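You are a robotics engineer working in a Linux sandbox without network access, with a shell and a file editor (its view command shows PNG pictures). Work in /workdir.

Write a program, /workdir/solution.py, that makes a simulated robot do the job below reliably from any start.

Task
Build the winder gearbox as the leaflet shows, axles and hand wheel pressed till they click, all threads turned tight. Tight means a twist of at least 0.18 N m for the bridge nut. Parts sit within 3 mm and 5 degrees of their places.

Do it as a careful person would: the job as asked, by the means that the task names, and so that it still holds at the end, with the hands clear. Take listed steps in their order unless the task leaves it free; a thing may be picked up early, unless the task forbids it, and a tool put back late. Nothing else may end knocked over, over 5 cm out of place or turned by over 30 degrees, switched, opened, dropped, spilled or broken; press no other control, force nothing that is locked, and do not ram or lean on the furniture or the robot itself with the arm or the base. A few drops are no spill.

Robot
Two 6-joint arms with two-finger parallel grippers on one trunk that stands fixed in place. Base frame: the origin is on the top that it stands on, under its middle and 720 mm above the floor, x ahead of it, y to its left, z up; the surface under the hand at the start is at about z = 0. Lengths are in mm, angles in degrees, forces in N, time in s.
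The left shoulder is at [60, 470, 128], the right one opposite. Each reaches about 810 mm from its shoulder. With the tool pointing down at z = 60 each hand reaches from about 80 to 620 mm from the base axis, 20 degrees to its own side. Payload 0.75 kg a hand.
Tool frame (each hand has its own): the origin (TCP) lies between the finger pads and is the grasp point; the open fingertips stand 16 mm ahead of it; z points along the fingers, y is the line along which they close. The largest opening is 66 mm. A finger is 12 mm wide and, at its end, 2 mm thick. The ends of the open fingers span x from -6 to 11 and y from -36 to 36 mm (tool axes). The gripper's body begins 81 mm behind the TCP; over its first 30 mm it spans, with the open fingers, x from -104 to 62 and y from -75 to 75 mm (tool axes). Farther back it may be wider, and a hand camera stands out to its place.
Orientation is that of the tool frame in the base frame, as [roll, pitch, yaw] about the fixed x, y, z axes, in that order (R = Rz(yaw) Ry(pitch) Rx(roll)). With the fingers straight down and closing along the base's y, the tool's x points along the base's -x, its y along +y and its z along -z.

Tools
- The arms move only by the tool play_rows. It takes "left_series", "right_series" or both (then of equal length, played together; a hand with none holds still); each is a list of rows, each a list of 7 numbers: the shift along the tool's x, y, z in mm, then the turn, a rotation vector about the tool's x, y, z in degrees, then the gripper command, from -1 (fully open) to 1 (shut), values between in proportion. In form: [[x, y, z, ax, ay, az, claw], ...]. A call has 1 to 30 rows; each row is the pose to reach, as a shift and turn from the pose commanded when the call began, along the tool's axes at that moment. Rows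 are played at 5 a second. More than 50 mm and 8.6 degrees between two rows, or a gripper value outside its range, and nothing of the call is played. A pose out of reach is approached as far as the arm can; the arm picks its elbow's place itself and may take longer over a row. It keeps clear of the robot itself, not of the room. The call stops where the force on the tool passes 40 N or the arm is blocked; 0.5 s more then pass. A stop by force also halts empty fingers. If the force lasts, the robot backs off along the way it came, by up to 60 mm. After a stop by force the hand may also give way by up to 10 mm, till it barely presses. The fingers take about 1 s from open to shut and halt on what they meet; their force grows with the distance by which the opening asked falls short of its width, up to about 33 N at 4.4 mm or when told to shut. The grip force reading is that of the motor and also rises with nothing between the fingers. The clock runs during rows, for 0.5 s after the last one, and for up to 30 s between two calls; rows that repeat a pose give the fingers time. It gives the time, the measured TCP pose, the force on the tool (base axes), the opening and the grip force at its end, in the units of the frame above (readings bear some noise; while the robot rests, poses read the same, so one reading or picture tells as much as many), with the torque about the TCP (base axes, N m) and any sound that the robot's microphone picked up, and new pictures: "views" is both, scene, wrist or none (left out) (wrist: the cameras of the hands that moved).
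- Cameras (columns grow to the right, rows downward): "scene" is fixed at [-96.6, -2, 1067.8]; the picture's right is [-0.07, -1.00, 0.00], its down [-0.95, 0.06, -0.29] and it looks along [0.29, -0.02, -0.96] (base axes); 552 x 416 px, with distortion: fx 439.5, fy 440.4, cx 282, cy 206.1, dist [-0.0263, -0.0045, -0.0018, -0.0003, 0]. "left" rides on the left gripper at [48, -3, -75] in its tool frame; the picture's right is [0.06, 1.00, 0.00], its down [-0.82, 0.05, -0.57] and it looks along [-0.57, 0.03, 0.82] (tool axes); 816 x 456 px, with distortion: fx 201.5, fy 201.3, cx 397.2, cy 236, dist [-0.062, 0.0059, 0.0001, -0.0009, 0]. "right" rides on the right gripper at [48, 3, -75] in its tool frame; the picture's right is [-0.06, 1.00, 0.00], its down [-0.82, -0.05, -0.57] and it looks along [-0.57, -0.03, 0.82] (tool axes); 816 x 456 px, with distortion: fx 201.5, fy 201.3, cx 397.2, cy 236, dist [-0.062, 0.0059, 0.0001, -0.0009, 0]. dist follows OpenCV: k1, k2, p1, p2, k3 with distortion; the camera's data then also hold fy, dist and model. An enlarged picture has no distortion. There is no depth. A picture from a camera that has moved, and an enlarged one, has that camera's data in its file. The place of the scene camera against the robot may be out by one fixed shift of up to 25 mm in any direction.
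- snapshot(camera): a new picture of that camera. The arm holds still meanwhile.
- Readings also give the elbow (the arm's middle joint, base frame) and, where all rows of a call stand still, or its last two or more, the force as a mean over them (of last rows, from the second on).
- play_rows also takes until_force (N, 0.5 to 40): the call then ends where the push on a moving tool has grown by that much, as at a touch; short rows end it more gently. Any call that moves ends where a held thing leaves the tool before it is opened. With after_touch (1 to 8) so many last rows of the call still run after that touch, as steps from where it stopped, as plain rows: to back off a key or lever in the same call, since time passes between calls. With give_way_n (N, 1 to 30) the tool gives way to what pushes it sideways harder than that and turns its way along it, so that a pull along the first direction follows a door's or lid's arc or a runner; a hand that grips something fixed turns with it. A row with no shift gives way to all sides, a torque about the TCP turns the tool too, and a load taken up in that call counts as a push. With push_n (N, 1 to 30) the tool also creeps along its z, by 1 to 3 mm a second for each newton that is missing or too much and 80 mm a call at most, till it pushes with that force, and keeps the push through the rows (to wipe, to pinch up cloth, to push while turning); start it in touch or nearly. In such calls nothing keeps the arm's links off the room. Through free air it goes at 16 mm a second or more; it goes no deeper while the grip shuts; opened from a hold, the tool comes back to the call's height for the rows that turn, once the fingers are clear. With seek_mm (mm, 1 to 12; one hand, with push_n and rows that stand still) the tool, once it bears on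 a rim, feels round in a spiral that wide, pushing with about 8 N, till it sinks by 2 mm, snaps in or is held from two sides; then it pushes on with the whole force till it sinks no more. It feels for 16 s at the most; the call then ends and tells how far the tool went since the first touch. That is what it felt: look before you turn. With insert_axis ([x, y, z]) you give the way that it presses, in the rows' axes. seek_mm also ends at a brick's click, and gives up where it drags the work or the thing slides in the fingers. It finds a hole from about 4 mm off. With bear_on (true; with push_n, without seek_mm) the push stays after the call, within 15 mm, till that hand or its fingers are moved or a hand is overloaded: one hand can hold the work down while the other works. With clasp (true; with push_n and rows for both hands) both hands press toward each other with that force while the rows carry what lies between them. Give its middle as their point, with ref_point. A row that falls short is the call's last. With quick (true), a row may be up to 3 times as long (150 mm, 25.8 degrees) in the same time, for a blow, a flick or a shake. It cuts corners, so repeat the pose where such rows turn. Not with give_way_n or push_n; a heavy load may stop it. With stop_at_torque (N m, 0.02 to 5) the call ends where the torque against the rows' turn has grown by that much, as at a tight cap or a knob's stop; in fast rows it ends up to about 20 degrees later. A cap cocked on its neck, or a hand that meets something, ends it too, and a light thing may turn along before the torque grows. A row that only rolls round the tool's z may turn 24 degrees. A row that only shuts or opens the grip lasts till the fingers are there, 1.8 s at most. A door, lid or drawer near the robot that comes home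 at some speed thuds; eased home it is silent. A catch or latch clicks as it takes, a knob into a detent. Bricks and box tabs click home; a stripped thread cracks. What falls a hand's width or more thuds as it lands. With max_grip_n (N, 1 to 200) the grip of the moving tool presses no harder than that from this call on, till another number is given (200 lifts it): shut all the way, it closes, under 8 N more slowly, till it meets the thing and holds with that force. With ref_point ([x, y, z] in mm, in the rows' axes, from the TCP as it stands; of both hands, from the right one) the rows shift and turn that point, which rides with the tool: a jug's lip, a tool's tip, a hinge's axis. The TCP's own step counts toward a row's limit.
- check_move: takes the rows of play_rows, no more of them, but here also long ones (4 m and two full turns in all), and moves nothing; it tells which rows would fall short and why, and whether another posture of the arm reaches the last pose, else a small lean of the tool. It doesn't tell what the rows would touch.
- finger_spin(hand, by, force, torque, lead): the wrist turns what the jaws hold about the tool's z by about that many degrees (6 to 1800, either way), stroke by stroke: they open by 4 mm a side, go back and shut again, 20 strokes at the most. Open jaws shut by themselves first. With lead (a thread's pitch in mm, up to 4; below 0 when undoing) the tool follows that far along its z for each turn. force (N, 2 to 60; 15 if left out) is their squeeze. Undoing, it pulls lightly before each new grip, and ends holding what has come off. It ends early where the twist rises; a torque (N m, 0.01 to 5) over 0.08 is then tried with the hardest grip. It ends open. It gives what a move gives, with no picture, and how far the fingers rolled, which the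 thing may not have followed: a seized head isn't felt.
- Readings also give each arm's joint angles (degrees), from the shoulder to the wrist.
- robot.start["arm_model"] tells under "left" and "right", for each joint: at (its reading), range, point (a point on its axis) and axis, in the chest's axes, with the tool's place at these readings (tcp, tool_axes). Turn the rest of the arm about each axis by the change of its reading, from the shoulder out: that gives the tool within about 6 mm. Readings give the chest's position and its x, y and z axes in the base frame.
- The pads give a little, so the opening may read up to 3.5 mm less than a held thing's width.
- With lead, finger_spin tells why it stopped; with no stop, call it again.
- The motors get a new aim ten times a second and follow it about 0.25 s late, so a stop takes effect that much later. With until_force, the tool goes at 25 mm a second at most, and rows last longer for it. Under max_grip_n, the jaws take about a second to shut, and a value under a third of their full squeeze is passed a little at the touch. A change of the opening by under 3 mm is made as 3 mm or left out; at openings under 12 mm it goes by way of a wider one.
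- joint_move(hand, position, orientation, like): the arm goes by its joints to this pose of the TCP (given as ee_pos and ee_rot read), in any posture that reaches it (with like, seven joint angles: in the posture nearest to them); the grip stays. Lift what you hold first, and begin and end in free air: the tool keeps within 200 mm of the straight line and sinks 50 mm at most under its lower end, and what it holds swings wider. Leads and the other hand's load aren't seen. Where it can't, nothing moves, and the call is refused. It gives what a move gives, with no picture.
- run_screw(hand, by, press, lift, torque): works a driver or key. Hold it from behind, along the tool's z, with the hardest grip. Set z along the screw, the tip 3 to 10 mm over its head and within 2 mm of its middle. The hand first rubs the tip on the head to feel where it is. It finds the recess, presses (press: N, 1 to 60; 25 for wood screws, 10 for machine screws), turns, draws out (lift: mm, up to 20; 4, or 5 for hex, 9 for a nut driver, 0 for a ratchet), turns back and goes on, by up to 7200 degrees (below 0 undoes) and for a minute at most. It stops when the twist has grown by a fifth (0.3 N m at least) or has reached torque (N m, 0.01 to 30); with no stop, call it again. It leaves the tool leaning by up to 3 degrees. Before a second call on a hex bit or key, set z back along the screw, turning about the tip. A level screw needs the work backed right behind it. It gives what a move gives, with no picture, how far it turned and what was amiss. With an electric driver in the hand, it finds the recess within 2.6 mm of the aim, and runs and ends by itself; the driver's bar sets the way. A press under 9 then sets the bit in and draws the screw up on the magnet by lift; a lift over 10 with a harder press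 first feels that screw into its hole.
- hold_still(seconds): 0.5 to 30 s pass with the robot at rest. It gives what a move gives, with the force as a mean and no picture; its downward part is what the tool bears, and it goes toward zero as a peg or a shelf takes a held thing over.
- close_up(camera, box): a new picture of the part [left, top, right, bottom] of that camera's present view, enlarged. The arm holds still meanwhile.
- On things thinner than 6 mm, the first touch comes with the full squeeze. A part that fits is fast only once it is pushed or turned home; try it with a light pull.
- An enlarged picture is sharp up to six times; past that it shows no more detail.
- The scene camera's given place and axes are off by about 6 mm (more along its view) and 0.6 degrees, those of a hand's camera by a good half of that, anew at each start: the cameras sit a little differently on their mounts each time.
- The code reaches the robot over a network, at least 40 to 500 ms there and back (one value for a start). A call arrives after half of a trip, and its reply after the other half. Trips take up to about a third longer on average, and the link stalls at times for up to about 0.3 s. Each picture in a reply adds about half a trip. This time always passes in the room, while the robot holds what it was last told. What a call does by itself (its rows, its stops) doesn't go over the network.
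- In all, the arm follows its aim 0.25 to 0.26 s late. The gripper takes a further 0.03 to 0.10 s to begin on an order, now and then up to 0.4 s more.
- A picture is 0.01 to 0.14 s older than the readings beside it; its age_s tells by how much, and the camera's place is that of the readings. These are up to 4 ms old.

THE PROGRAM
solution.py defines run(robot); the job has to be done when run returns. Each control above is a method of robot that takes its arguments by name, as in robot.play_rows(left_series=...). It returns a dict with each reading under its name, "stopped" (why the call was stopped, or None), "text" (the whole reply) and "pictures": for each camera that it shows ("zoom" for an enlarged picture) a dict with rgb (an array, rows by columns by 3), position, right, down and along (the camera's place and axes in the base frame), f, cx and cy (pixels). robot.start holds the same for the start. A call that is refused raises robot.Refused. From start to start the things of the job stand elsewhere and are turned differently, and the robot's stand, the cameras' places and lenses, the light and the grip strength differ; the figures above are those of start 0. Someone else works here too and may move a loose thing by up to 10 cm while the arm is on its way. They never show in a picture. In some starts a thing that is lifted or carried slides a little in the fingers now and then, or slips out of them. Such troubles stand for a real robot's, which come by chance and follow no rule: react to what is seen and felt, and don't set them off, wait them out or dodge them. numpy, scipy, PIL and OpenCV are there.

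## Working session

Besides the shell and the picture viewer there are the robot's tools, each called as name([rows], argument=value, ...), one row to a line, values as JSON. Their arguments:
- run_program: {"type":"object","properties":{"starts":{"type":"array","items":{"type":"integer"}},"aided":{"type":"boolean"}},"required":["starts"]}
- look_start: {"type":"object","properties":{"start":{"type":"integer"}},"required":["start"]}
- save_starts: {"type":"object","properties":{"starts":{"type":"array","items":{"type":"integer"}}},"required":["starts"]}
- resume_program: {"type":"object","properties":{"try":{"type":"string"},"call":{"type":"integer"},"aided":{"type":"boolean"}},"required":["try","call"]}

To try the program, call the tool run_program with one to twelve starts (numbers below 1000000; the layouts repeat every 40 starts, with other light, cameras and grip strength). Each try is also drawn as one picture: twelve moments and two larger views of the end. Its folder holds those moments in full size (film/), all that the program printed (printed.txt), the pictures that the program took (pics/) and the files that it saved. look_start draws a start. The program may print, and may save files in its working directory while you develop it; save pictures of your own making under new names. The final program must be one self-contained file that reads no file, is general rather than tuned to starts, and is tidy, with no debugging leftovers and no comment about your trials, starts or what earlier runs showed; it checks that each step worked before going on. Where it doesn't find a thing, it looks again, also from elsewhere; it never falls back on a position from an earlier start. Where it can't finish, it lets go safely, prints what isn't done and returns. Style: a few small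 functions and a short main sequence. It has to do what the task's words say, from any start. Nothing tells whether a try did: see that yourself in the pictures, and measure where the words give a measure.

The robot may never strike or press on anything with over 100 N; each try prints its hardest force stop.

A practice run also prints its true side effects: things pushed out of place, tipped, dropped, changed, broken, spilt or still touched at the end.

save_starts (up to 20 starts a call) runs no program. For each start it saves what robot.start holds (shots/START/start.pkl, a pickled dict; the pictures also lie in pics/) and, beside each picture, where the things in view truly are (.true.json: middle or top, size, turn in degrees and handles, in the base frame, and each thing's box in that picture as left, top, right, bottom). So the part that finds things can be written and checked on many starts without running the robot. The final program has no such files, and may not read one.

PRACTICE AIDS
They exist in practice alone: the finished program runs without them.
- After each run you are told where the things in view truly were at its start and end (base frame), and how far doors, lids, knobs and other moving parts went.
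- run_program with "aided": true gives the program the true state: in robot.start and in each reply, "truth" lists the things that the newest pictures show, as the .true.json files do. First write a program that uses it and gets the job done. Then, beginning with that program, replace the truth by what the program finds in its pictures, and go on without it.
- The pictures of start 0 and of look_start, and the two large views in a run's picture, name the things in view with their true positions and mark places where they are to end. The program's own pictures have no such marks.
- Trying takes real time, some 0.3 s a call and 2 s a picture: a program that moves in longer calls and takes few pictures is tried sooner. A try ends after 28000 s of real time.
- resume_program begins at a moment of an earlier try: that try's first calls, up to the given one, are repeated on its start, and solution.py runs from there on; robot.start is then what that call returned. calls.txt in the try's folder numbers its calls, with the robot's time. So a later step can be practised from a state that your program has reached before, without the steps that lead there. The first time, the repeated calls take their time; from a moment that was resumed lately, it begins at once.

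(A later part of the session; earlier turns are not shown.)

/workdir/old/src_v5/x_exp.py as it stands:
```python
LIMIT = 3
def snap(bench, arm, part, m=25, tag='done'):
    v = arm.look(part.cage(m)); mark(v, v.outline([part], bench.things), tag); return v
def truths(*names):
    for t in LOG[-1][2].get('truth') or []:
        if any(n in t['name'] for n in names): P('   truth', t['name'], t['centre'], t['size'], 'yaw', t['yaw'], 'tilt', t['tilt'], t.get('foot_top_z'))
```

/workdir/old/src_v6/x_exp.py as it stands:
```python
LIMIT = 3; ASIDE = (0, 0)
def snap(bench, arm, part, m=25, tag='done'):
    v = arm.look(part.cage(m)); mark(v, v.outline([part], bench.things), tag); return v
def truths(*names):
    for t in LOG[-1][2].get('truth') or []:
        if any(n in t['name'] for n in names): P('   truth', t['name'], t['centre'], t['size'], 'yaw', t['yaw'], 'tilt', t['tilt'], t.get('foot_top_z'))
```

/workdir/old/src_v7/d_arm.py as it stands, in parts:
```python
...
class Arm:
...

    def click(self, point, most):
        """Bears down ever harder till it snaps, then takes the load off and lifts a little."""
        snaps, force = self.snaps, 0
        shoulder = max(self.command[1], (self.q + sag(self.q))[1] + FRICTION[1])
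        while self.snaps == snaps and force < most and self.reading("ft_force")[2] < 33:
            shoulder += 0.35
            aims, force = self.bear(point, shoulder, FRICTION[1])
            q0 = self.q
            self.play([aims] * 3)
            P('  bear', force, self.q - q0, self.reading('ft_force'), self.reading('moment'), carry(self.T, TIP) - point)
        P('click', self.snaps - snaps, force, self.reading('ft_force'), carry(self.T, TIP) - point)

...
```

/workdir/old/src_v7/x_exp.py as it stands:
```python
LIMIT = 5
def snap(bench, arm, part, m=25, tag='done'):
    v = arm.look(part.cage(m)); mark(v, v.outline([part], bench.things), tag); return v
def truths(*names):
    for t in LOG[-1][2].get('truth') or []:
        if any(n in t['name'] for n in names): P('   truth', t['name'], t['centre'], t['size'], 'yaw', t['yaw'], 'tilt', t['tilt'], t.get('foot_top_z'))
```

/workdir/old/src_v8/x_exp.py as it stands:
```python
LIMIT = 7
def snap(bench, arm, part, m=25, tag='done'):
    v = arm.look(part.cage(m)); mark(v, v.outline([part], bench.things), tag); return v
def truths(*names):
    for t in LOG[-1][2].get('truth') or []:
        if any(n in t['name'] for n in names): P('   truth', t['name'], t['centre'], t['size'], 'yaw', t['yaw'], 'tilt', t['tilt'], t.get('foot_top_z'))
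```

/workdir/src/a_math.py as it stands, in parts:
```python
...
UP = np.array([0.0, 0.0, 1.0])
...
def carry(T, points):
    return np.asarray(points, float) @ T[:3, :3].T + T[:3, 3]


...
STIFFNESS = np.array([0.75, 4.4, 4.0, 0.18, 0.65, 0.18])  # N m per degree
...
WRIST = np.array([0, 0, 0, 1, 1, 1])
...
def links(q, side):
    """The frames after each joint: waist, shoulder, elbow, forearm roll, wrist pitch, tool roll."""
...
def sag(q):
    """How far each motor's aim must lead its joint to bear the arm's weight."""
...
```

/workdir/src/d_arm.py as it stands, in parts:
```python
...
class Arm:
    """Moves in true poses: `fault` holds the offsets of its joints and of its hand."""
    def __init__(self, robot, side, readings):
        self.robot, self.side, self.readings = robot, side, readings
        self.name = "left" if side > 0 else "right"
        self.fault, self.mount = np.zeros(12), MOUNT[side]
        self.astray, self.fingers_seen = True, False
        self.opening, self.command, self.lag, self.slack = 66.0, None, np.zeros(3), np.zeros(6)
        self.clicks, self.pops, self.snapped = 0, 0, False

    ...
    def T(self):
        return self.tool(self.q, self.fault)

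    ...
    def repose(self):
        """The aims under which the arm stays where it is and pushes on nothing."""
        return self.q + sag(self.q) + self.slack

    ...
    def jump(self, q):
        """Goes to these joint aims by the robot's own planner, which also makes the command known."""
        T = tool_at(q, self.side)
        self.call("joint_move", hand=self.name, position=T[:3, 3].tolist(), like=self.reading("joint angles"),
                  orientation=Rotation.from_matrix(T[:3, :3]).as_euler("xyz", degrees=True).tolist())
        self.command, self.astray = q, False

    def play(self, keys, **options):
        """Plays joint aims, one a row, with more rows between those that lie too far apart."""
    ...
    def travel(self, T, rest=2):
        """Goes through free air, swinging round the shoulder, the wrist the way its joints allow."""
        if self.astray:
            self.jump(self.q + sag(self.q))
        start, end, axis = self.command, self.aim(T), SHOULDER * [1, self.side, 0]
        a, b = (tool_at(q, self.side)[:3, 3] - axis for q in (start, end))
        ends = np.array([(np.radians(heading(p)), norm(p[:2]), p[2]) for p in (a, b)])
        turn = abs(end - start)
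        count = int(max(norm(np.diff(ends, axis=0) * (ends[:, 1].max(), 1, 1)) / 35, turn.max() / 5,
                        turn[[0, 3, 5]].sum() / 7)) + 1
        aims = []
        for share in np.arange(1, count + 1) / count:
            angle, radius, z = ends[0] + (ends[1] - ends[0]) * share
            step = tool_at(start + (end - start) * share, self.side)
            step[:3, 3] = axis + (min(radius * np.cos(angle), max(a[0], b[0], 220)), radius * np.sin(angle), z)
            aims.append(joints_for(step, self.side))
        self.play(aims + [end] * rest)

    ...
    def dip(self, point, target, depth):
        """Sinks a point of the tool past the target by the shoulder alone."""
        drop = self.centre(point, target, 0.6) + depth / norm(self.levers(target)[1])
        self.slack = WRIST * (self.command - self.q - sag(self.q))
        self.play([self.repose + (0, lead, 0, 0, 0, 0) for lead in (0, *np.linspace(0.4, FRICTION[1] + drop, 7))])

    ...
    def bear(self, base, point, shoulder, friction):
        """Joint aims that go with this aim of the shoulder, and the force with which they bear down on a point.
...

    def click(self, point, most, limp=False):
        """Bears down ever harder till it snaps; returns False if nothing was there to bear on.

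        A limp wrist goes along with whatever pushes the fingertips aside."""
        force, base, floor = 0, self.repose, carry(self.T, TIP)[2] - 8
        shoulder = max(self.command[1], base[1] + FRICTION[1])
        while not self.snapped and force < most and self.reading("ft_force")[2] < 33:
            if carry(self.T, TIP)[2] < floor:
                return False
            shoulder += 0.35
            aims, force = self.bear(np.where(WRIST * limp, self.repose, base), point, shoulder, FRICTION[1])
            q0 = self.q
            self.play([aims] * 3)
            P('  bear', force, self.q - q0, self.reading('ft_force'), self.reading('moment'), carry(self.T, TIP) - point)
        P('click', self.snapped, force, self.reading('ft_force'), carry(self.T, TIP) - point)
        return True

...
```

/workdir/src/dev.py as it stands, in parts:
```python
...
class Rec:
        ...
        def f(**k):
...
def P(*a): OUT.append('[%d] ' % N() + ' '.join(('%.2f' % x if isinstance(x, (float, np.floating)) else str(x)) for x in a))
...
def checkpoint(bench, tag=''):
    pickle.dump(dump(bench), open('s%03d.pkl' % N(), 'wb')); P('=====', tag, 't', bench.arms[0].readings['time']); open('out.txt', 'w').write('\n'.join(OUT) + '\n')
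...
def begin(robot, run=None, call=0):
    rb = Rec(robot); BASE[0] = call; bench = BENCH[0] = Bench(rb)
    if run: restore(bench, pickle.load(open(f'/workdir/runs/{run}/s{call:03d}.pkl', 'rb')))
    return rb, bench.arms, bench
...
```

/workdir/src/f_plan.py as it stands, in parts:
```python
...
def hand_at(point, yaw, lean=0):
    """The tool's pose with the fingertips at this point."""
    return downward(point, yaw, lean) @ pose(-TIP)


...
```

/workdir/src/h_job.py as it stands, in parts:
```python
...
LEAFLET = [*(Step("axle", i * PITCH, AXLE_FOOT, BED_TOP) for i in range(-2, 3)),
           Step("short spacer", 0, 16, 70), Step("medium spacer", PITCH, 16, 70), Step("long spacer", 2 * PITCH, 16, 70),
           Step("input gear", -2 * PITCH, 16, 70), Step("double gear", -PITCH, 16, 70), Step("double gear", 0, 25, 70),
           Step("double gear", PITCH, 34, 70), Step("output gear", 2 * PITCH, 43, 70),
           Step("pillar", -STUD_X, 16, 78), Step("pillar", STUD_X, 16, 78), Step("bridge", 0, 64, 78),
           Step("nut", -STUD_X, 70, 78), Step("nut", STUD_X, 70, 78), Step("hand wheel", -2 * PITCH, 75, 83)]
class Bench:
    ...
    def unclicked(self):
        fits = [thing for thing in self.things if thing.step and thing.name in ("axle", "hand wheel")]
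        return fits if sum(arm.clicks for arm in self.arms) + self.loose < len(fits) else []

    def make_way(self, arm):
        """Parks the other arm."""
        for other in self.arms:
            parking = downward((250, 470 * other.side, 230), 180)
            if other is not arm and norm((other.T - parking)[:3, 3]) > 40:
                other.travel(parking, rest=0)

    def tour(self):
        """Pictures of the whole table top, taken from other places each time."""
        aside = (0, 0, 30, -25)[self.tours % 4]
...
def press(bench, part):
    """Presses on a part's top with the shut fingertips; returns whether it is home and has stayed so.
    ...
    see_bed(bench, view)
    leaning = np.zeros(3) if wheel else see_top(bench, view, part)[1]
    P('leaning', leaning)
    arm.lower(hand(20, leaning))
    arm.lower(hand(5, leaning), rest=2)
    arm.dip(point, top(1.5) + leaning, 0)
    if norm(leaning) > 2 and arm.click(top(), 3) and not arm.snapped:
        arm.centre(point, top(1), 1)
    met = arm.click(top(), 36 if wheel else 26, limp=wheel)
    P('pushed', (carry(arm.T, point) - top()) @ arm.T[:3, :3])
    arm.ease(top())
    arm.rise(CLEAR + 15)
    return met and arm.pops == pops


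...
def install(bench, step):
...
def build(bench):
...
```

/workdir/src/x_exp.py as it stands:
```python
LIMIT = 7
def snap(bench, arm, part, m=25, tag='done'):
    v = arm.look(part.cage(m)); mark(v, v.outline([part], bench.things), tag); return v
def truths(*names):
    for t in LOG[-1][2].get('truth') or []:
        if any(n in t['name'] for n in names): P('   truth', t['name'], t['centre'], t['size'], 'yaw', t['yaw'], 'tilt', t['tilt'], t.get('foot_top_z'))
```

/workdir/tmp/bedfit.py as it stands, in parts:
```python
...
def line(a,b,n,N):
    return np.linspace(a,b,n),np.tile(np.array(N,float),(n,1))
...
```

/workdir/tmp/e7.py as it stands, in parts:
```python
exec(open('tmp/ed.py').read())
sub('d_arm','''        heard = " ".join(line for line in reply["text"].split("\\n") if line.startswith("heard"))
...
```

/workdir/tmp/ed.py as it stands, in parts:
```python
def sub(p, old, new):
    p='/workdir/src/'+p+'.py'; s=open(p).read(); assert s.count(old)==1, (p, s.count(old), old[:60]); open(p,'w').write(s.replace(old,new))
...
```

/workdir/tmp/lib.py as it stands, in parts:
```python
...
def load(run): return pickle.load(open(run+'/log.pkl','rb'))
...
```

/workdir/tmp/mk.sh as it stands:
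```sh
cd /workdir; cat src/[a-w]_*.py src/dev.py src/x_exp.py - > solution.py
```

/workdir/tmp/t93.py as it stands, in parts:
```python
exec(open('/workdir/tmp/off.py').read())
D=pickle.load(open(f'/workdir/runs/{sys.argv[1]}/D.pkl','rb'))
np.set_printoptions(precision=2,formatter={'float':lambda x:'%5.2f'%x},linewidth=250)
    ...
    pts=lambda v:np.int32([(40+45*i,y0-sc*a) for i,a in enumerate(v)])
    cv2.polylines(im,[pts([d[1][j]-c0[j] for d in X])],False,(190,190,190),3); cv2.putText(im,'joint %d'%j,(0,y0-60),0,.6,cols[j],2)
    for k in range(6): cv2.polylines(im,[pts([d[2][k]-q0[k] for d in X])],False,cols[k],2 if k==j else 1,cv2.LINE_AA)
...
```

View /workdir/tmp/a.png

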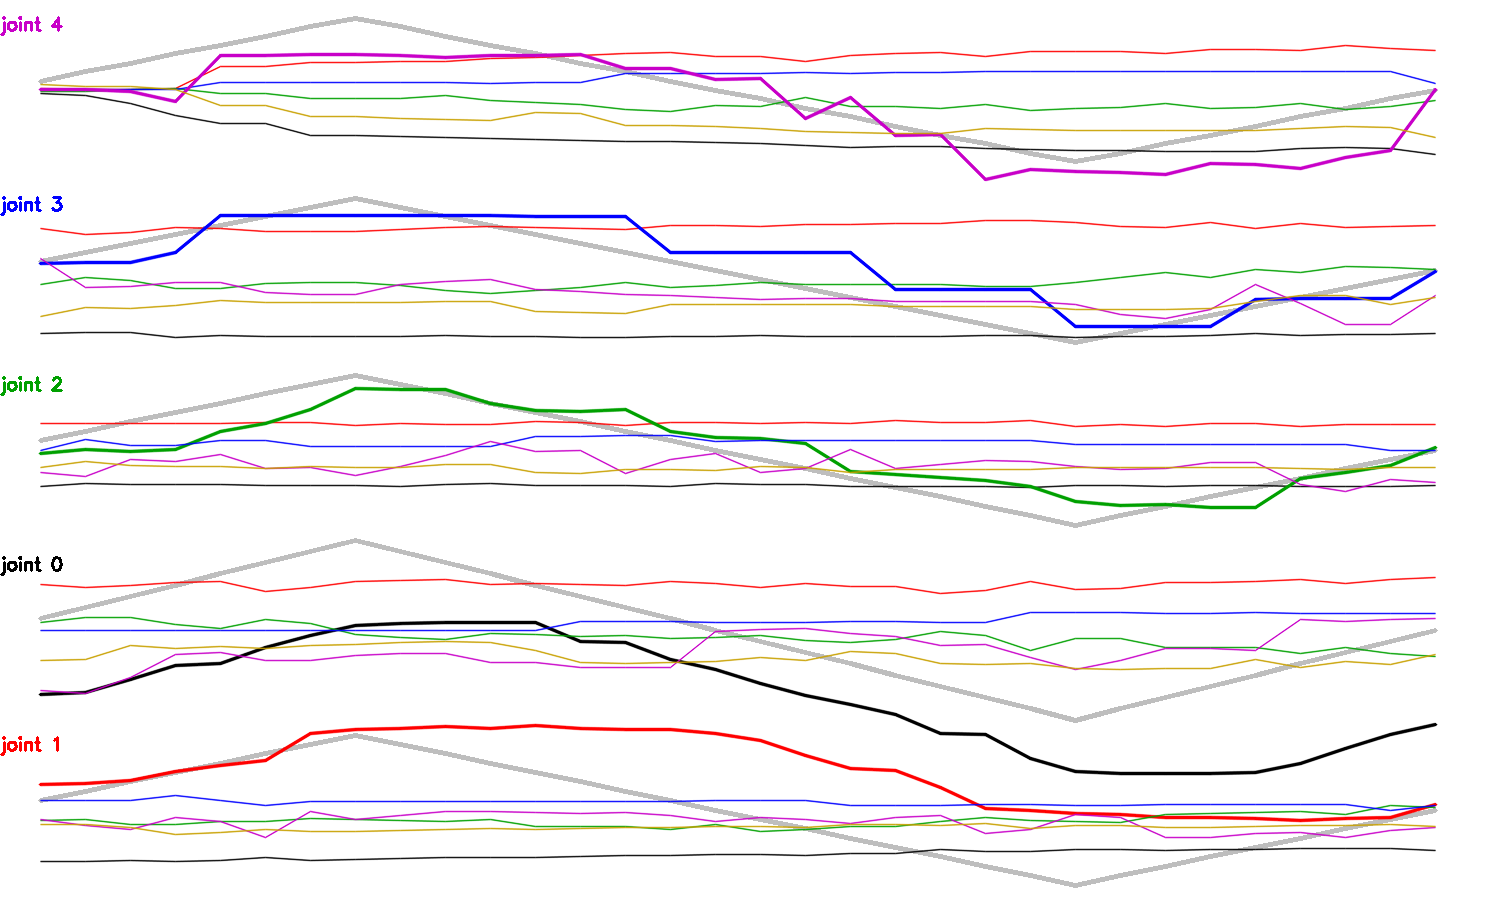

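```bash
cd /workdir && cat > tmp/t94.py <<'EOF'
exec(open('/workdir/tmp/off.py').read())
D=pickle.load(open(f'/workdir/runs/{sys.argv[1]}/D.pkl','rb')); side=int(sys.argv[2])
np.set_printoptions(precision=2,formatter={'float':lambda x:'%5.2f'%x},linewidth=250)
def torques(q,F,M):
    fr=links(q,side); p=fr[-1][:3,3]
    return np.array([f[:3,a]@(np.cross(p-f[:3,3],F)/1000+M) for f,a in zip(fr,(2,1,1,0,1,2))])
tau=np.array([-torques(d[2],np.array(d[4]),np.array(d[5]))/STIFFNESS for d in D]); lag=np.array([d[1]-d[2]-sag(d[2]) for d in D])
im=np.full((1080,1500,3),255,np.uint8)
for j in range(6):
    y0=90+j*180; pts=lambda v:np.int32([(20+1460/len(D)*i,y0-90*a) for i,a in enumerate(v)])
    cv2.line(im,(0,y0),(1500,y0),(200,200,200)); cv2.putText(im,'joint %d'%j,(0,y0-60),0,.6,(0,0,0),2)
    cv2.polylines(im,[pts(lag[:,j])],False,(0,0,255),1,cv2.LINE_AA); cv2.polylines(im,[pts(tau[:,j])],False,(255,0,0),1,cv2.LINE_AA)
    print(j,np.polyfit(lag[40:,j],tau[40:,j],1),np.std((lag-tau)[40:,j]))
cv2.imwrite('/workdir/tmp/a.png',im)
EOF
python3 tmp/t94.py 054_start11 1
```

```text
0 [ 1.32 -0.49] 0.33099131664758136
1 [ 0.16 -0.06] 0.3048379644412821
2 [ 0.91  0.18] 0.32776351513779634
3 [ 1.75  0.36] 0.7775685496686621
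4 [ 3.11 -1.00] 1.3245147696400723
5 [ 0.18 -0.01] 0.366450730508188
```

View /workdir/tmp/a.png

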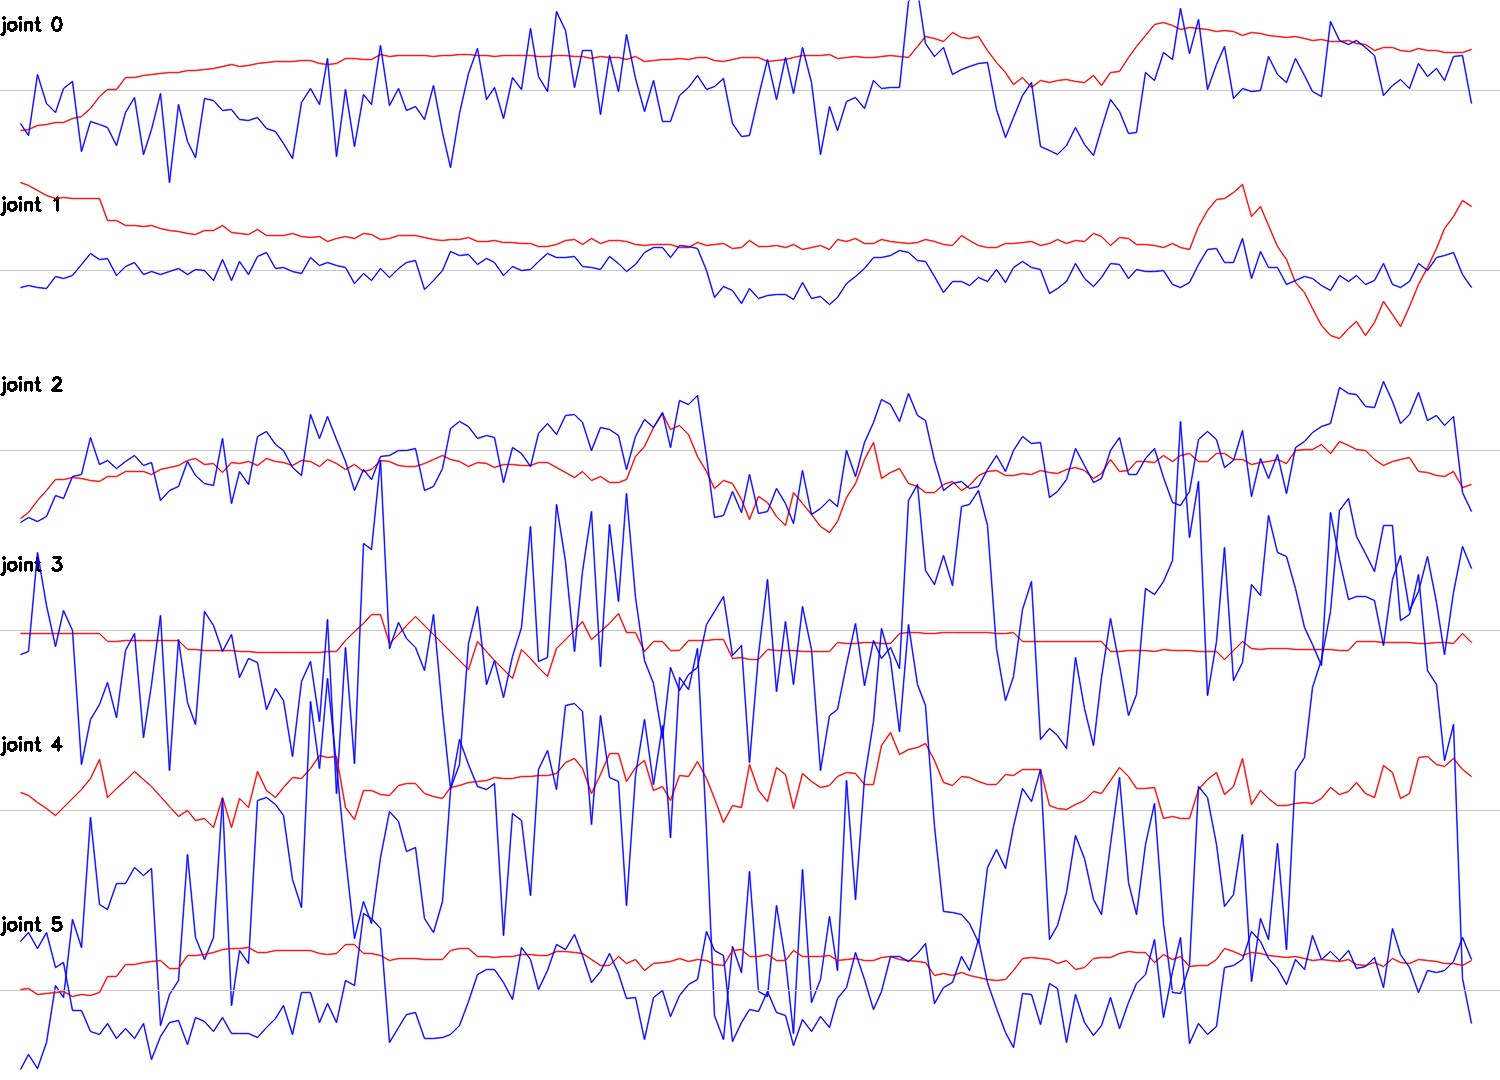

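```bash
cd /workdir && sh tmp/mk.sh <<'EOF'
@guarded
def run(robot):
    rb, arms, bench = begin(robot, '052_start11', 738)
    gear = next(t for t in bench.things if t.name == 'input gear'); arm = arms[0]
    bench.make_way(arm); arm.opening = 0
    top = lambda z: carry(gear.T, UP * (z - 16))
    arm.travel(hand_at(top(130), 120), rest=4)
    lag = lambda: arm.command - arm.q - sag(arm.q)
    P('after travel', lag())
    c0 = arm.command.copy(); d = np.array([1, 1, -1, 1, 1, 1]) * 2.0
    def loop(tag):
        L = []
        for s in (1, -1, 1, -1):
            arm.play([c0 + d * s] * 2 + [c0 + d * s * x for x in (0.75, 0.5, 0.25, 0, 0)]); L.append(lag())
        L = np.array(L); P(tag, 'mid', (L[0] + L[1]) / 2, (L[2] + L[3]) / 2, 'half', (L[1] + L[3] - L[0] - L[2]) / 4 * np.sign(d))
    loop('first'); loop('second')
    for s in np.r_[np.arange(1, 9), np.arange(7, -9, -1), np.arange(-7, 1)] / 8:
        arm.play([c0 + np.eye(6)[4] * 0.8 * s] * 2)
    P('after wiggle', lag()); loop('third')
    arm.jump(c0); P('after jump', lag()); loop('fourth')
    for i in range(20): arm.play([c0] * 2)
    P('after holds', lag()); loop('fifth')
    bench.make_way(None); arm.travel(hand_at(top(130), 120), rest=4); P('after travel', lag()); loop('sixth')
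    arm.jump(c0); P('after jump', lag()); loop('seventh')
EOF
```

```text
(no output)
```

resume_program(try="052_start11", call=738)

```text
start 11: the program ran to its end; ended at 1966 s after 87 calls; force stops 0; side effects: none; picture: runs/055_start11/film.png
truly, at the start (base frame, mm): gearbox bed middle [259.0, 16.0, 39.0], turned -95.0 degrees; short spacer middle [131.0, 115.0, 4.0], turned 46.0 degrees; medium spacer middle [124.0, 254.0, 9.0], turned -97.0 degrees; long spacer middle [166.0, 318.0, 13.0], turned -7.0 degrees; input gear middle [272.0, -182.0, 34.0], turned 105.0 degrees; double gear middle [193.0, -171.0, 9.0], turned -115.0 degrees; double gear middle [292.0, -497.0, 9.0], turned 39.0 degrees; double gear middle [98.0, -216.0, 9.0], turned -129.0 degrees; output gear middle [368.0, -351.0, 10.0], turned -104.0 degrees; pillar middle [224.0, 257.0, 24.0], turned -29.0 degrees; pillar middle [176.0, 257.0, 24.0], turned 68.0 degrees; gearbox bridge middle [355.0, -43.0, 15.0], turned -97.0 degrees; gear axle middle [348.0, 328.0, 38.0], turned -71.0 degrees; gear axle middle [360.0, 292.0, 38.0], turned -71.0 degrees; gear axle middle [373.0, 256.0, 38.0], turned -71.0 degrees; gear axle middle [385.0, 220.0, 38.0], turned -71.0 degrees
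truly, at the end (base frame, mm): gearbox bed middle [259.0, 14.0, 39.0], turned -95.0 degrees; input gear middle [265.0, 87.0, 50.0], turned 116.0 degrees; double gear middle [262.0, 51.0, 25.0], turned -95.0 degrees; double gear middle [256.0, -22.0, 42.0], turned 101.0 degrees; double gear middle [259.0, 14.0, 33.0], turned -126.0 degrees; output gear middle [253.0, -58.0, 53.0], turned -132.0 degrees; pillar middle [249.0, -100.0, 40.0], turned -44.0 degrees; pillar middle [269.0, 128.0, 40.0], turned 61.0 degrees; gearbox bridge middle [259.0, 15.0, 67.0], turned -95.0 degrees; gear axle middle [253.0, -58.0, 38.0], turned -87.0 degrees; gear axle middle [256.0, -22.0, 38.0], turned -78.0 degrees; bridge nut middle [249.0, -100.0, 77.0], turned -28.0 degrees; bridge nut middle [269.0, 129.0, 77.0], turned -171.0 degrees; hand wheel middle [230.0, -275.0, 8.0], turned -178.0 degrees; bridge rest middle [355.0, -43.0, 6.0], turned -97.0 degrees; axle holder middle [376.0, 254.0, 12.0], turned -72.0 degrees
```

```bash
cd /workdir && cut -c1-200 runs/055_start11/out.txt
```

```text
[741] after travel [-0.27  1.13 -0.86 -0.11  0.33  0.06]
[745] first mid [ 0.28  0.3  -0.46 -0.1   0.45  0.3 ] [ 0.39  0.34 -0.45 -0.1   0.39  0.46] half [0.28 0.58 0.37 0.16 0.09 0.23]
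[749] second mid [ 0.51  0.36 -0.52 -0.1   0.49  0.29] [ 0.51  0.26 -0.34 -0.15  0.51  0.5 ] half [0.3  0.68 0.54 0.13 0.21 0.24]
[781] after wiggle [ 0.49  0.35 -0.28 -0.21  0.62  0.33]
[785] third mid [ 0.55  0.18 -0.46 -0.14  0.41  0.48] [ 0.37  0.06 -0.16 -0.2   0.24  0.3 ] half [ 0.22  0.65  0.31  0.13 -0.09  0.05]
[786] after jump [ 0.35  0.6  -0.28 -0.01  0.09  0.05]
[790] fourth mid [ 0.02  0.16  0.07 -0.06 -0.08  0.07] [ 0.11  0.05  0.16 -0.2  -0.12  0.17] half [0.19 0.72 0.58 0.13 0.23 0.08]
[810] after holds [ 0.07  0.47  0.02 -0.01 -0.09  0.06]
[814] fifth mid [ 0.03  0.14  0.06 -0.01 -0.14 -0.03] [ 0.06  0.25 -0.15  0.05 -0.01  0.1 ] half [0.21 0.75 0.59 0.13 0.17 0.1 ]
[816] after travel [-0.19  1.06 -0.8   0.1   0.23  0.3 ]
[820] sixth mid [-0.05  0.17 -0.12  0.03  0.16 -0.2 ] [-0.06  0.12 -0.09 -0.11  0.12  0.  ] half [0.25 0.73 0.48 0.23 0.12 0.17]
[821] after jump [ 0.18  0.88 -0.58  0.2   0.3   0.16]
[825] seventh mid [-0.06  0.29 -0.27  0.04  0.09 -0.16] [ 0.02  0.09 -0.07 -0.01  0.08  0.02] half [0.21 0.61 0.39 0.24 0.02 0.18]
[825] ===== end t 1965.90
```

```bash
cd /workdir && cat > tmp/e1.py <<'EOF'
exec(open('tmp/ed.py').read())
sub('h_job', '''                other.travel(parking, rest=0)
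''', '''                other.travel(parking, rest=0)
                for each in self.arms:
                    each.astray = True
''')
sub('h_job', '''        """Parks the other arm."""''', '''        """Parks the other arm; a stop of either arm shifts the commands of both, so both are sent afresh."""''')
sub('d_arm', "return self.q + sag(self.q) + self.slack", "return self.q + sag(self.q)")
sub('d_arm', "self.opening, self.command, self.lag, self.slack = 66.0, None, np.zeros(3), np.zeros(6)", "self.opening, self.command, self.lag = 66.0, None, np.zeros(3)")
sub('d_arm', "        self.slack = WRIST * (self.command - self.q - sag(self.q))\n", "")
sub('d_arm', "self.jump(self.q + sag(self.q))", "self.jump(self.repose)")
sub('h_job', "met = arm.click(top(), 36 if wheel else 26, limp=wheel)", "met = arm.click(top(), 36 if wheel else 26)")
sub('d_arm', '''def click(self, point, most, limp=False):
        """Bears down ever harder till it snaps; returns False if nothing was there to bear on.

        A limp wrist goes along with whatever pushes the fingertips aside."""''', '''def click(self, point, most):
        """Bears down ever harder till it snaps; returns False if nothing was there to bear on."""''')
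sub('d_arm', "self.bear(np.where(WRIST * limp, self.repose, base), point", "self.bear(base, point")
EOF
cat tmp/ed.py; python3 tmp/e1.py
cat > tmp/x_wheel.py <<'EOF'
def cycles(bench, n, most=28):
    wheel = next(t for t in bench.things if t.name == 'hand wheel')
    arm = min(bench.arms, key=lambda a: norm(a.T[:3, 3] - wheel.place)); pops = arm.pops
    _click = Arm.click
    Arm.click = lambda self, point, m: _click(self, point, min(m, most))
    for i in range(n):
        press(bench, wheel)
        if arm.pops > pops: break
    P('CYCLES', i + 1, 'popped' if arm.pops > pops else 'ok')
EOF
(cat tmp/x_wheel.py; cat <<'EOF'
@guarded
def run(robot):
    rb, arms, bench = begin(robot, '052_start11', 738)
    build(bench) if 0 else install(bench, LEAFLET[-1])
    checkpoint(bench, 'wheel')
    press(bench, next(t for t in bench.things if t.name == 'hand wheel'))
    if bench.unclicked(): return
    cycles(bench, 8)
EOF
) | sh tmp/mk.sh; python3 tmp/lint.py | grep -v "unused local"
```

```text
def sub(p, old, new):
    p='/workdir/src/'+p+'.py'; s=open(p).read(); assert s.count(old)==1, (p, s.count(old), old[:60]); open(p,'w').write(s.replace(old,new))
def cut(p, a, b, new):
    p='/workdir/src/'+p+'.py'; s=open(p).read(); i=s.index(a); j=s.index(b,i+1) if b else len(s); open(p,'w').write(s[:i]+new+s[j:])
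undefined top above
unused: ['main', 'os', 'run', 'say', 'snap', 'time', 'truths']
unused attrs: []
unknown attrs: ['__dict__', '_getframe', 'as_euler', 'as_rotvec', 'bevel', 'co_name', 'cost', 'entry', 'f_code', 'foot', 'format_exc', 'goal', 'lstsq', 'normal', 'pick_yaw', 'points', 'setter', 'solve', 'teeth', 'top', 'uv', 'write', 'x', 'z']
```

```bash
cd /workdir && ls && wc -l src/*.py && cat tmp/x_wheel.py && cat tmp/mk.sh tmp/full.sh
```

```text
old
pics
runs
shots
solution.py
src
start0
tmp
  118 src/a_math.py
  167 src/b_shapes.py
  153 src/c_vision.py
  224 src/d_arm.py
   78 src/dev.py
   86 src/e_cal.py
  108 src/f_plan.py
  204 src/g_find.py
  465 src/h_job.py
    6 src/x_exp.py
 1609 total
def cycles(bench, n, most=28):
    wheel = next(t for t in bench.things if t.name == 'hand wheel')
    arm = min(bench.arms, key=lambda a: norm(a.T[:3, 3] - wheel.place)); pops = arm.pops
    _click = Arm.click
    Arm.click = lambda self, point, m: _click(self, point, min(m, most))
    for i in range(n):
        press(bench, wheel)
        if arm.pops > pops: break
    P('CYCLES', i + 1, 'popped' if arm.pops > pops else 'ok')
cd /workdir; cat src/[a-w]_*.py src/dev.py src/x_exp.py - > solution.py
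cd /workdir; sh tmp/mk.sh <<'EOF'
@guarded
def run(robot):
    rb, arms, bench = begin(robot)
    main(bench)
EOF
```

```bash
cd /workdir && cat src/d_arm.py
```

```text
# ---------------------------------------------------------------- one arm


class Trouble(Exception):
    """A step went wrong."""


class Arm:
    """Moves in true poses: `fault` holds the offsets of its joints and of its hand."""

    def __init__(self, robot, side, readings):
        self.robot, self.side, self.readings = robot, side, readings
        self.name = "left" if side > 0 else "right"
        self.fault, self.mount = np.zeros(12), MOUNT[side]
        self.astray, self.fingers_seen = True, False
        self.opening, self.command, self.lag = 66.0, None, np.zeros(3)
        self.clicks, self.pops, self.snapped = 0, 0, False

    def call(self, control, **arguments):
        try:
            reply = getattr(self.robot, control)(**arguments)
        except self.robot.Refused as refusal:
            raise Trouble(refusal) from None
        self.readings.update(reply)
        for sound in re.findall("snap|pop", " ".join(re.findall("^heard.*", reply["text"], re.MULTILINE))):
            self.snapped = sound == "snap"
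            self.clicks += 1 if self.snapped else -1
            self.pops += not self.snapped
        return reply

    def reading(self, key):
        return self.readings[f"{self.name}_{key}"]

    @property
    def q(self):
        turn = Rotation.from_euler("xyz", self.reading("ee_rot"), degrees=True).as_rotvec(degrees=True)
        return joints_for(pose(self.reading("ee_pos"), turn), self.side)

    @property
    def T(self):
        return self.tool(self.q, self.fault)

    @property
    def width(self):
        return self.reading("gripper_width")

    @property
    def repose(self):
        """The aims under which the arm stays where it is and pushes on nothing."""
        return self.q + sag(self.q)

    def tool(self, q, fault):
        return tool_at(q + fault[:6], self.side) @ twist(fault[6:])

    def levers(self, point):
        return levers(self.q + self.fault[:6], self.side, point)

    def aim(self, T):
        q = joints_for(T @ inv(twist(self.fault[6:])), self.side) - self.fault[:6]
        return q + sag(q)

    def jump(self, q):
        """Goes to these joint aims by the robot's own planner, which also makes the command known."""
        T = tool_at(q, self.side)
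        self.call("joint_move", hand=self.name, position=T[:3, 3].tolist(), like=self.reading("joint angles"),
                  orientation=Rotation.from_matrix(T[:3, :3]).as_euler("xyz", degrees=True).tolist())
        self.command, self.astray = q, False

    def play(self, keys, **options):
        """Plays joint aims, one a row, with more rows between those that lie too far apart."""
        aims = []
        for a, b in zip([self.command, *keys], keys):
            step = untwist(inv(tool_at(a, self.side)) @ tool_at(b, self.side))
            rows = max(norm(step[:3]) / 45, norm(step[3:]) / 8) if any(a[:5] != b[:5]) else 0
            aims += list(np.linspace(a, b, int(rows) + 2)[1:])
        for first in range(0, len(aims), 30):
            origin, batch = inv(tool_at(self.command, self.side)), aims[first:first + 30]
            rows = [[*untwist(origin @ tool_at(q, self.side)).tolist(), 1 - self.opening / 33] for q in batch]
            reply = self.call("play_rows", **{self.name + "_series": rows}, views="none", **options)
            self.command = batch[-1]
            if reply["stopped"] or "out of reach" in reply["text"]:
                self.command, self.astray = self.q + (0 if reply["stopped"] else sag(self.q)), True
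                raise Trouble(reply["stopped"] or f"the {self.name} arm does not reach")

    def travel(self, T, rest=2):
        """Goes through free air, swinging round the shoulder, the wrist the way its joints allow."""
        if self.astray:
            self.jump(self.repose)
        start, end, axis = self.command, self.aim(T), SHOULDER * [1, self.side, 0]
        a, b = (tool_at(q, self.side)[:3, 3] - axis for q in (start, end))
        ends = np.array([(np.radians(heading(p)), norm(p[:2]), p[2]) for p in (a, b)])
        turn = abs(end - start)
        count = int(max(norm(np.diff(ends, axis=0) * (ends[:, 1].max(), 1, 1)) / 35, turn.max() / 5,
                        turn[[0, 3, 5]].sum() / 7)) + 1
        aims = []
        for share in np.arange(1, count + 1) / count:
            angle, radius, z = ends[0] + (ends[1] - ends[0]) * share
            step = tool_at(start + (end - start) * share, self.side)
            step[:3, 3] = axis + (min(radius * np.cos(angle), max(a[0], b[0], 220)), radius * np.sin(angle), z)
            aims.append(joints_for(step, self.side))
        self.play(aims + [end] * rest)

    def glide(self, T, step=10, rest=2, **options):
        """Goes in a straight line from where the tool is, leading each joint by its friction."""
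        origin = self.T
        way = untwist(inv(origin) @ T)
        count = int(max(norm(way[:3]) / step, norm(way[3:]) / 5)) + 1
        aims = np.array([self.aim(origin @ twist(way * i / count)) for i in range(count + 1)])
        aims = list(aims[1:] + FRICTION * np.clip((aims[1:] - aims[0]) / 0.15, -1, 1))
        self.play(aims + aims[-1:] * rest, **options)

    def lower(self, T, step=5, rest=1):
        """Glides down through free air and learns how far the fingertips trail."""
        self.glide(pose(-self.lag) @ T, step, rest)
        off = carry(self.T, TIP) - carry(T, TIP)
        self.lag = np.clip(self.lag + off * (0.5, 0.5, 0.7), (-2, -2, -5), (2, 2, 5))

    def centre(self, point, target, within):
        """Aims a point of the tool at the target by the wrist alone; returns the shoulder's turn that is left to reach it.

        The joints stick and slip, so the fewer of them move, the truer is the way."""
        aims = np.where(WRIST, self.command, self.repose)
        for _ in range(8):
            place = carry(self.T, point)
            ways = self.levers(place)[[1, 3, 4]]
            drop, *turns = np.linalg.solve(ways.T, target - place)
            off = np.abs(turns) * norm(ways[1:], axis=1)
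            P('  centre', off * np.sign(turns))
            if norm(off) < within:
                break
            aims = aims + np.r_[0, 0, 0, (turns + 0.1 * np.sign(turns)) * (off > within / 2), 0]
            self.play([aims] * 2)
        return drop

    def dip(self, point, target, depth):
        """Sinks a point of the tool past the target by the shoulder alone."""
        drop = self.centre(point, target, 0.6) + depth / norm(self.levers(target)[1])
        self.play([self.repose + (0, lead, 0, 0, 0, 0) for lead in (0, *np.linspace(0.4, FRICTION[1] + drop, 7))])

    def rise(self, z, rest=0):
        """Lifts the fingertips straight up to this height."""
        self.glide(pose(UP * max(15, z - carry(self.T, TIP)[2])) @ self.T, 15, rest)

    def bear(self, base, point, shoulder, friction):
        """Joint aims that go with this aim of the shoulder, and the force with which they bear down on a point.

        The other joints are led from `base` by just what they would yield, so that they drag nothing aside."""
        per_newton = np.degrees(self.levers(point)) @ UP / -1000 / STIFFNESS
        force = max(0, (shoulder - friction - self.repose[1]) / per_newton[1])
        aims = base + force * per_newton
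        aims[1] = shoulder
        return aims, force

    def click(self, point, most):
        """Bears down ever harder till it snaps; returns False if nothing was there to bear on."""
        force, base, floor = 0, self.repose, carry(self.T, TIP)[2] - 8
        shoulder = max(self.command[1], base[1] + FRICTION[1])
        while not self.snapped and force < most and self.reading("ft_force")[2] < 33:
            if carry(self.T, TIP)[2] < floor:
                return False
            shoulder += 0.35
            aims, force = self.bear(base, point, shoulder, FRICTION[1])
            q0 = self.q
            self.play([aims] * 3)
            P('  bear', force, self.q - q0, self.reading('ft_force'), self.reading('moment'), carry(self.T, TIP) - point)
        P('click', self.snapped, force, self.reading('ft_force'), carry(self.T, TIP) - point)
        return True

    def ease(self, point):
        """Takes the load off the way it came, and lifts by the shoulder alone."""
        start, end = self.command[1] - 2 * FRICTION[1], self.repose[1] - FRICTION[1] - 1
        q0 = self.q
        self.play([self.bear(self.repose, point, shoulder, -FRICTION[1])[0] for shoulder in np.linspace(start, end, 8)])
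        P('  ease', self.q - q0, self.reading('ft_force'), carry(self.T, TIP) - point)

    def push(self, force, point):
        """Bears down on a point harder by this force, each joint led by just what it yields."""
        lead = np.degrees(self.levers(point)) @ UP * -force / 1000 / STIFFNESS
        self.play([self.command + lead * share for share in (0.5, 1, 1, 1)])

    def roll(self, angle, step, **options):
        """Turns the last joint alone to this angle; returns whether no torque stopped it."""
        angles = np.linspace(self.command[5], angle, int(abs(angle - self.command[5]) / step) + 2)[1:]
        try:
            self.play([np.r_[self.command[:5], a] for a in angles], **options)
        except Trouble as stop:
            if "torque" not in str(stop):
                raise
            return False
        return True

    def grip(self, opening, **options):
        rows = 2 + int(abs(self.width - opening) / 12)
        self.opening = opening
        self.play([self.command] * rows, **options)

    def look(self, points=None):
        """An enlarged picture that takes in these points, or all that lies below the hand."""
        T, size = self.T @ self.mount, np.array([816, 456])
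        uv = np.array([(198, 5), (596, 223)])
        if points is not None:
            p = carry(inv(T), points)
            xy = np.clip(p[:, :2] / np.maximum(p[:, 2:], 1), -2, 2)
            uv = xy * (1 + BARREL * np.minimum((xy ** 2).sum(1, keepdims=True), 3)) * FOCAL + CENTRE
        half = size / 2 * np.clip(((np.ptp(uv, axis=0) + 10) / size).max(), 1 / 6, 0.8)
        middle = np.clip((uv.min(0) + uv.max(0)) / 2, half, size - half)
        box = [int(round(edge)) for edge in (*(middle - half), *(middle + half))]
        picture = self.call("close_up", camera=self.name, box=box)["pictures"]["zoom"]
        return View(picture, T, Thing("fingers", self.T, shape=Fingers(self.width)))

    def find_fingers(self):
        """Learns how the camera sits on its mount from where it sees the fingers."""
        edges = moved(self.T, Fingers(self.width).edges(None))
        view = self.look(carry(self.T, TIP + [(x, y, 0) for x in (-25, 25) for y in (-60, 60)]))
        moves = np.array([move + UP * z for move in grid(9, 1) for z in np.arange(-15, 16, 1.5)]) @ self.T[:3, :3].T
        best = pose(moves[match(view, edges, moves, 0.7).argmax()])
        found, share = fit(view, best @ self.T @ pose(TIP), moved(best, edges), np.repeat([5, 0.2], 3), (1.5, 1, 0.7))
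        if share > 0.6:
            self.mount, self.fingers_seen = pose(TIP) @ inv(found) @ self.T @ self.mount, True


FOCAL, CENTRE, BARREL = 201.5, (397.2, 236), -0.062
```

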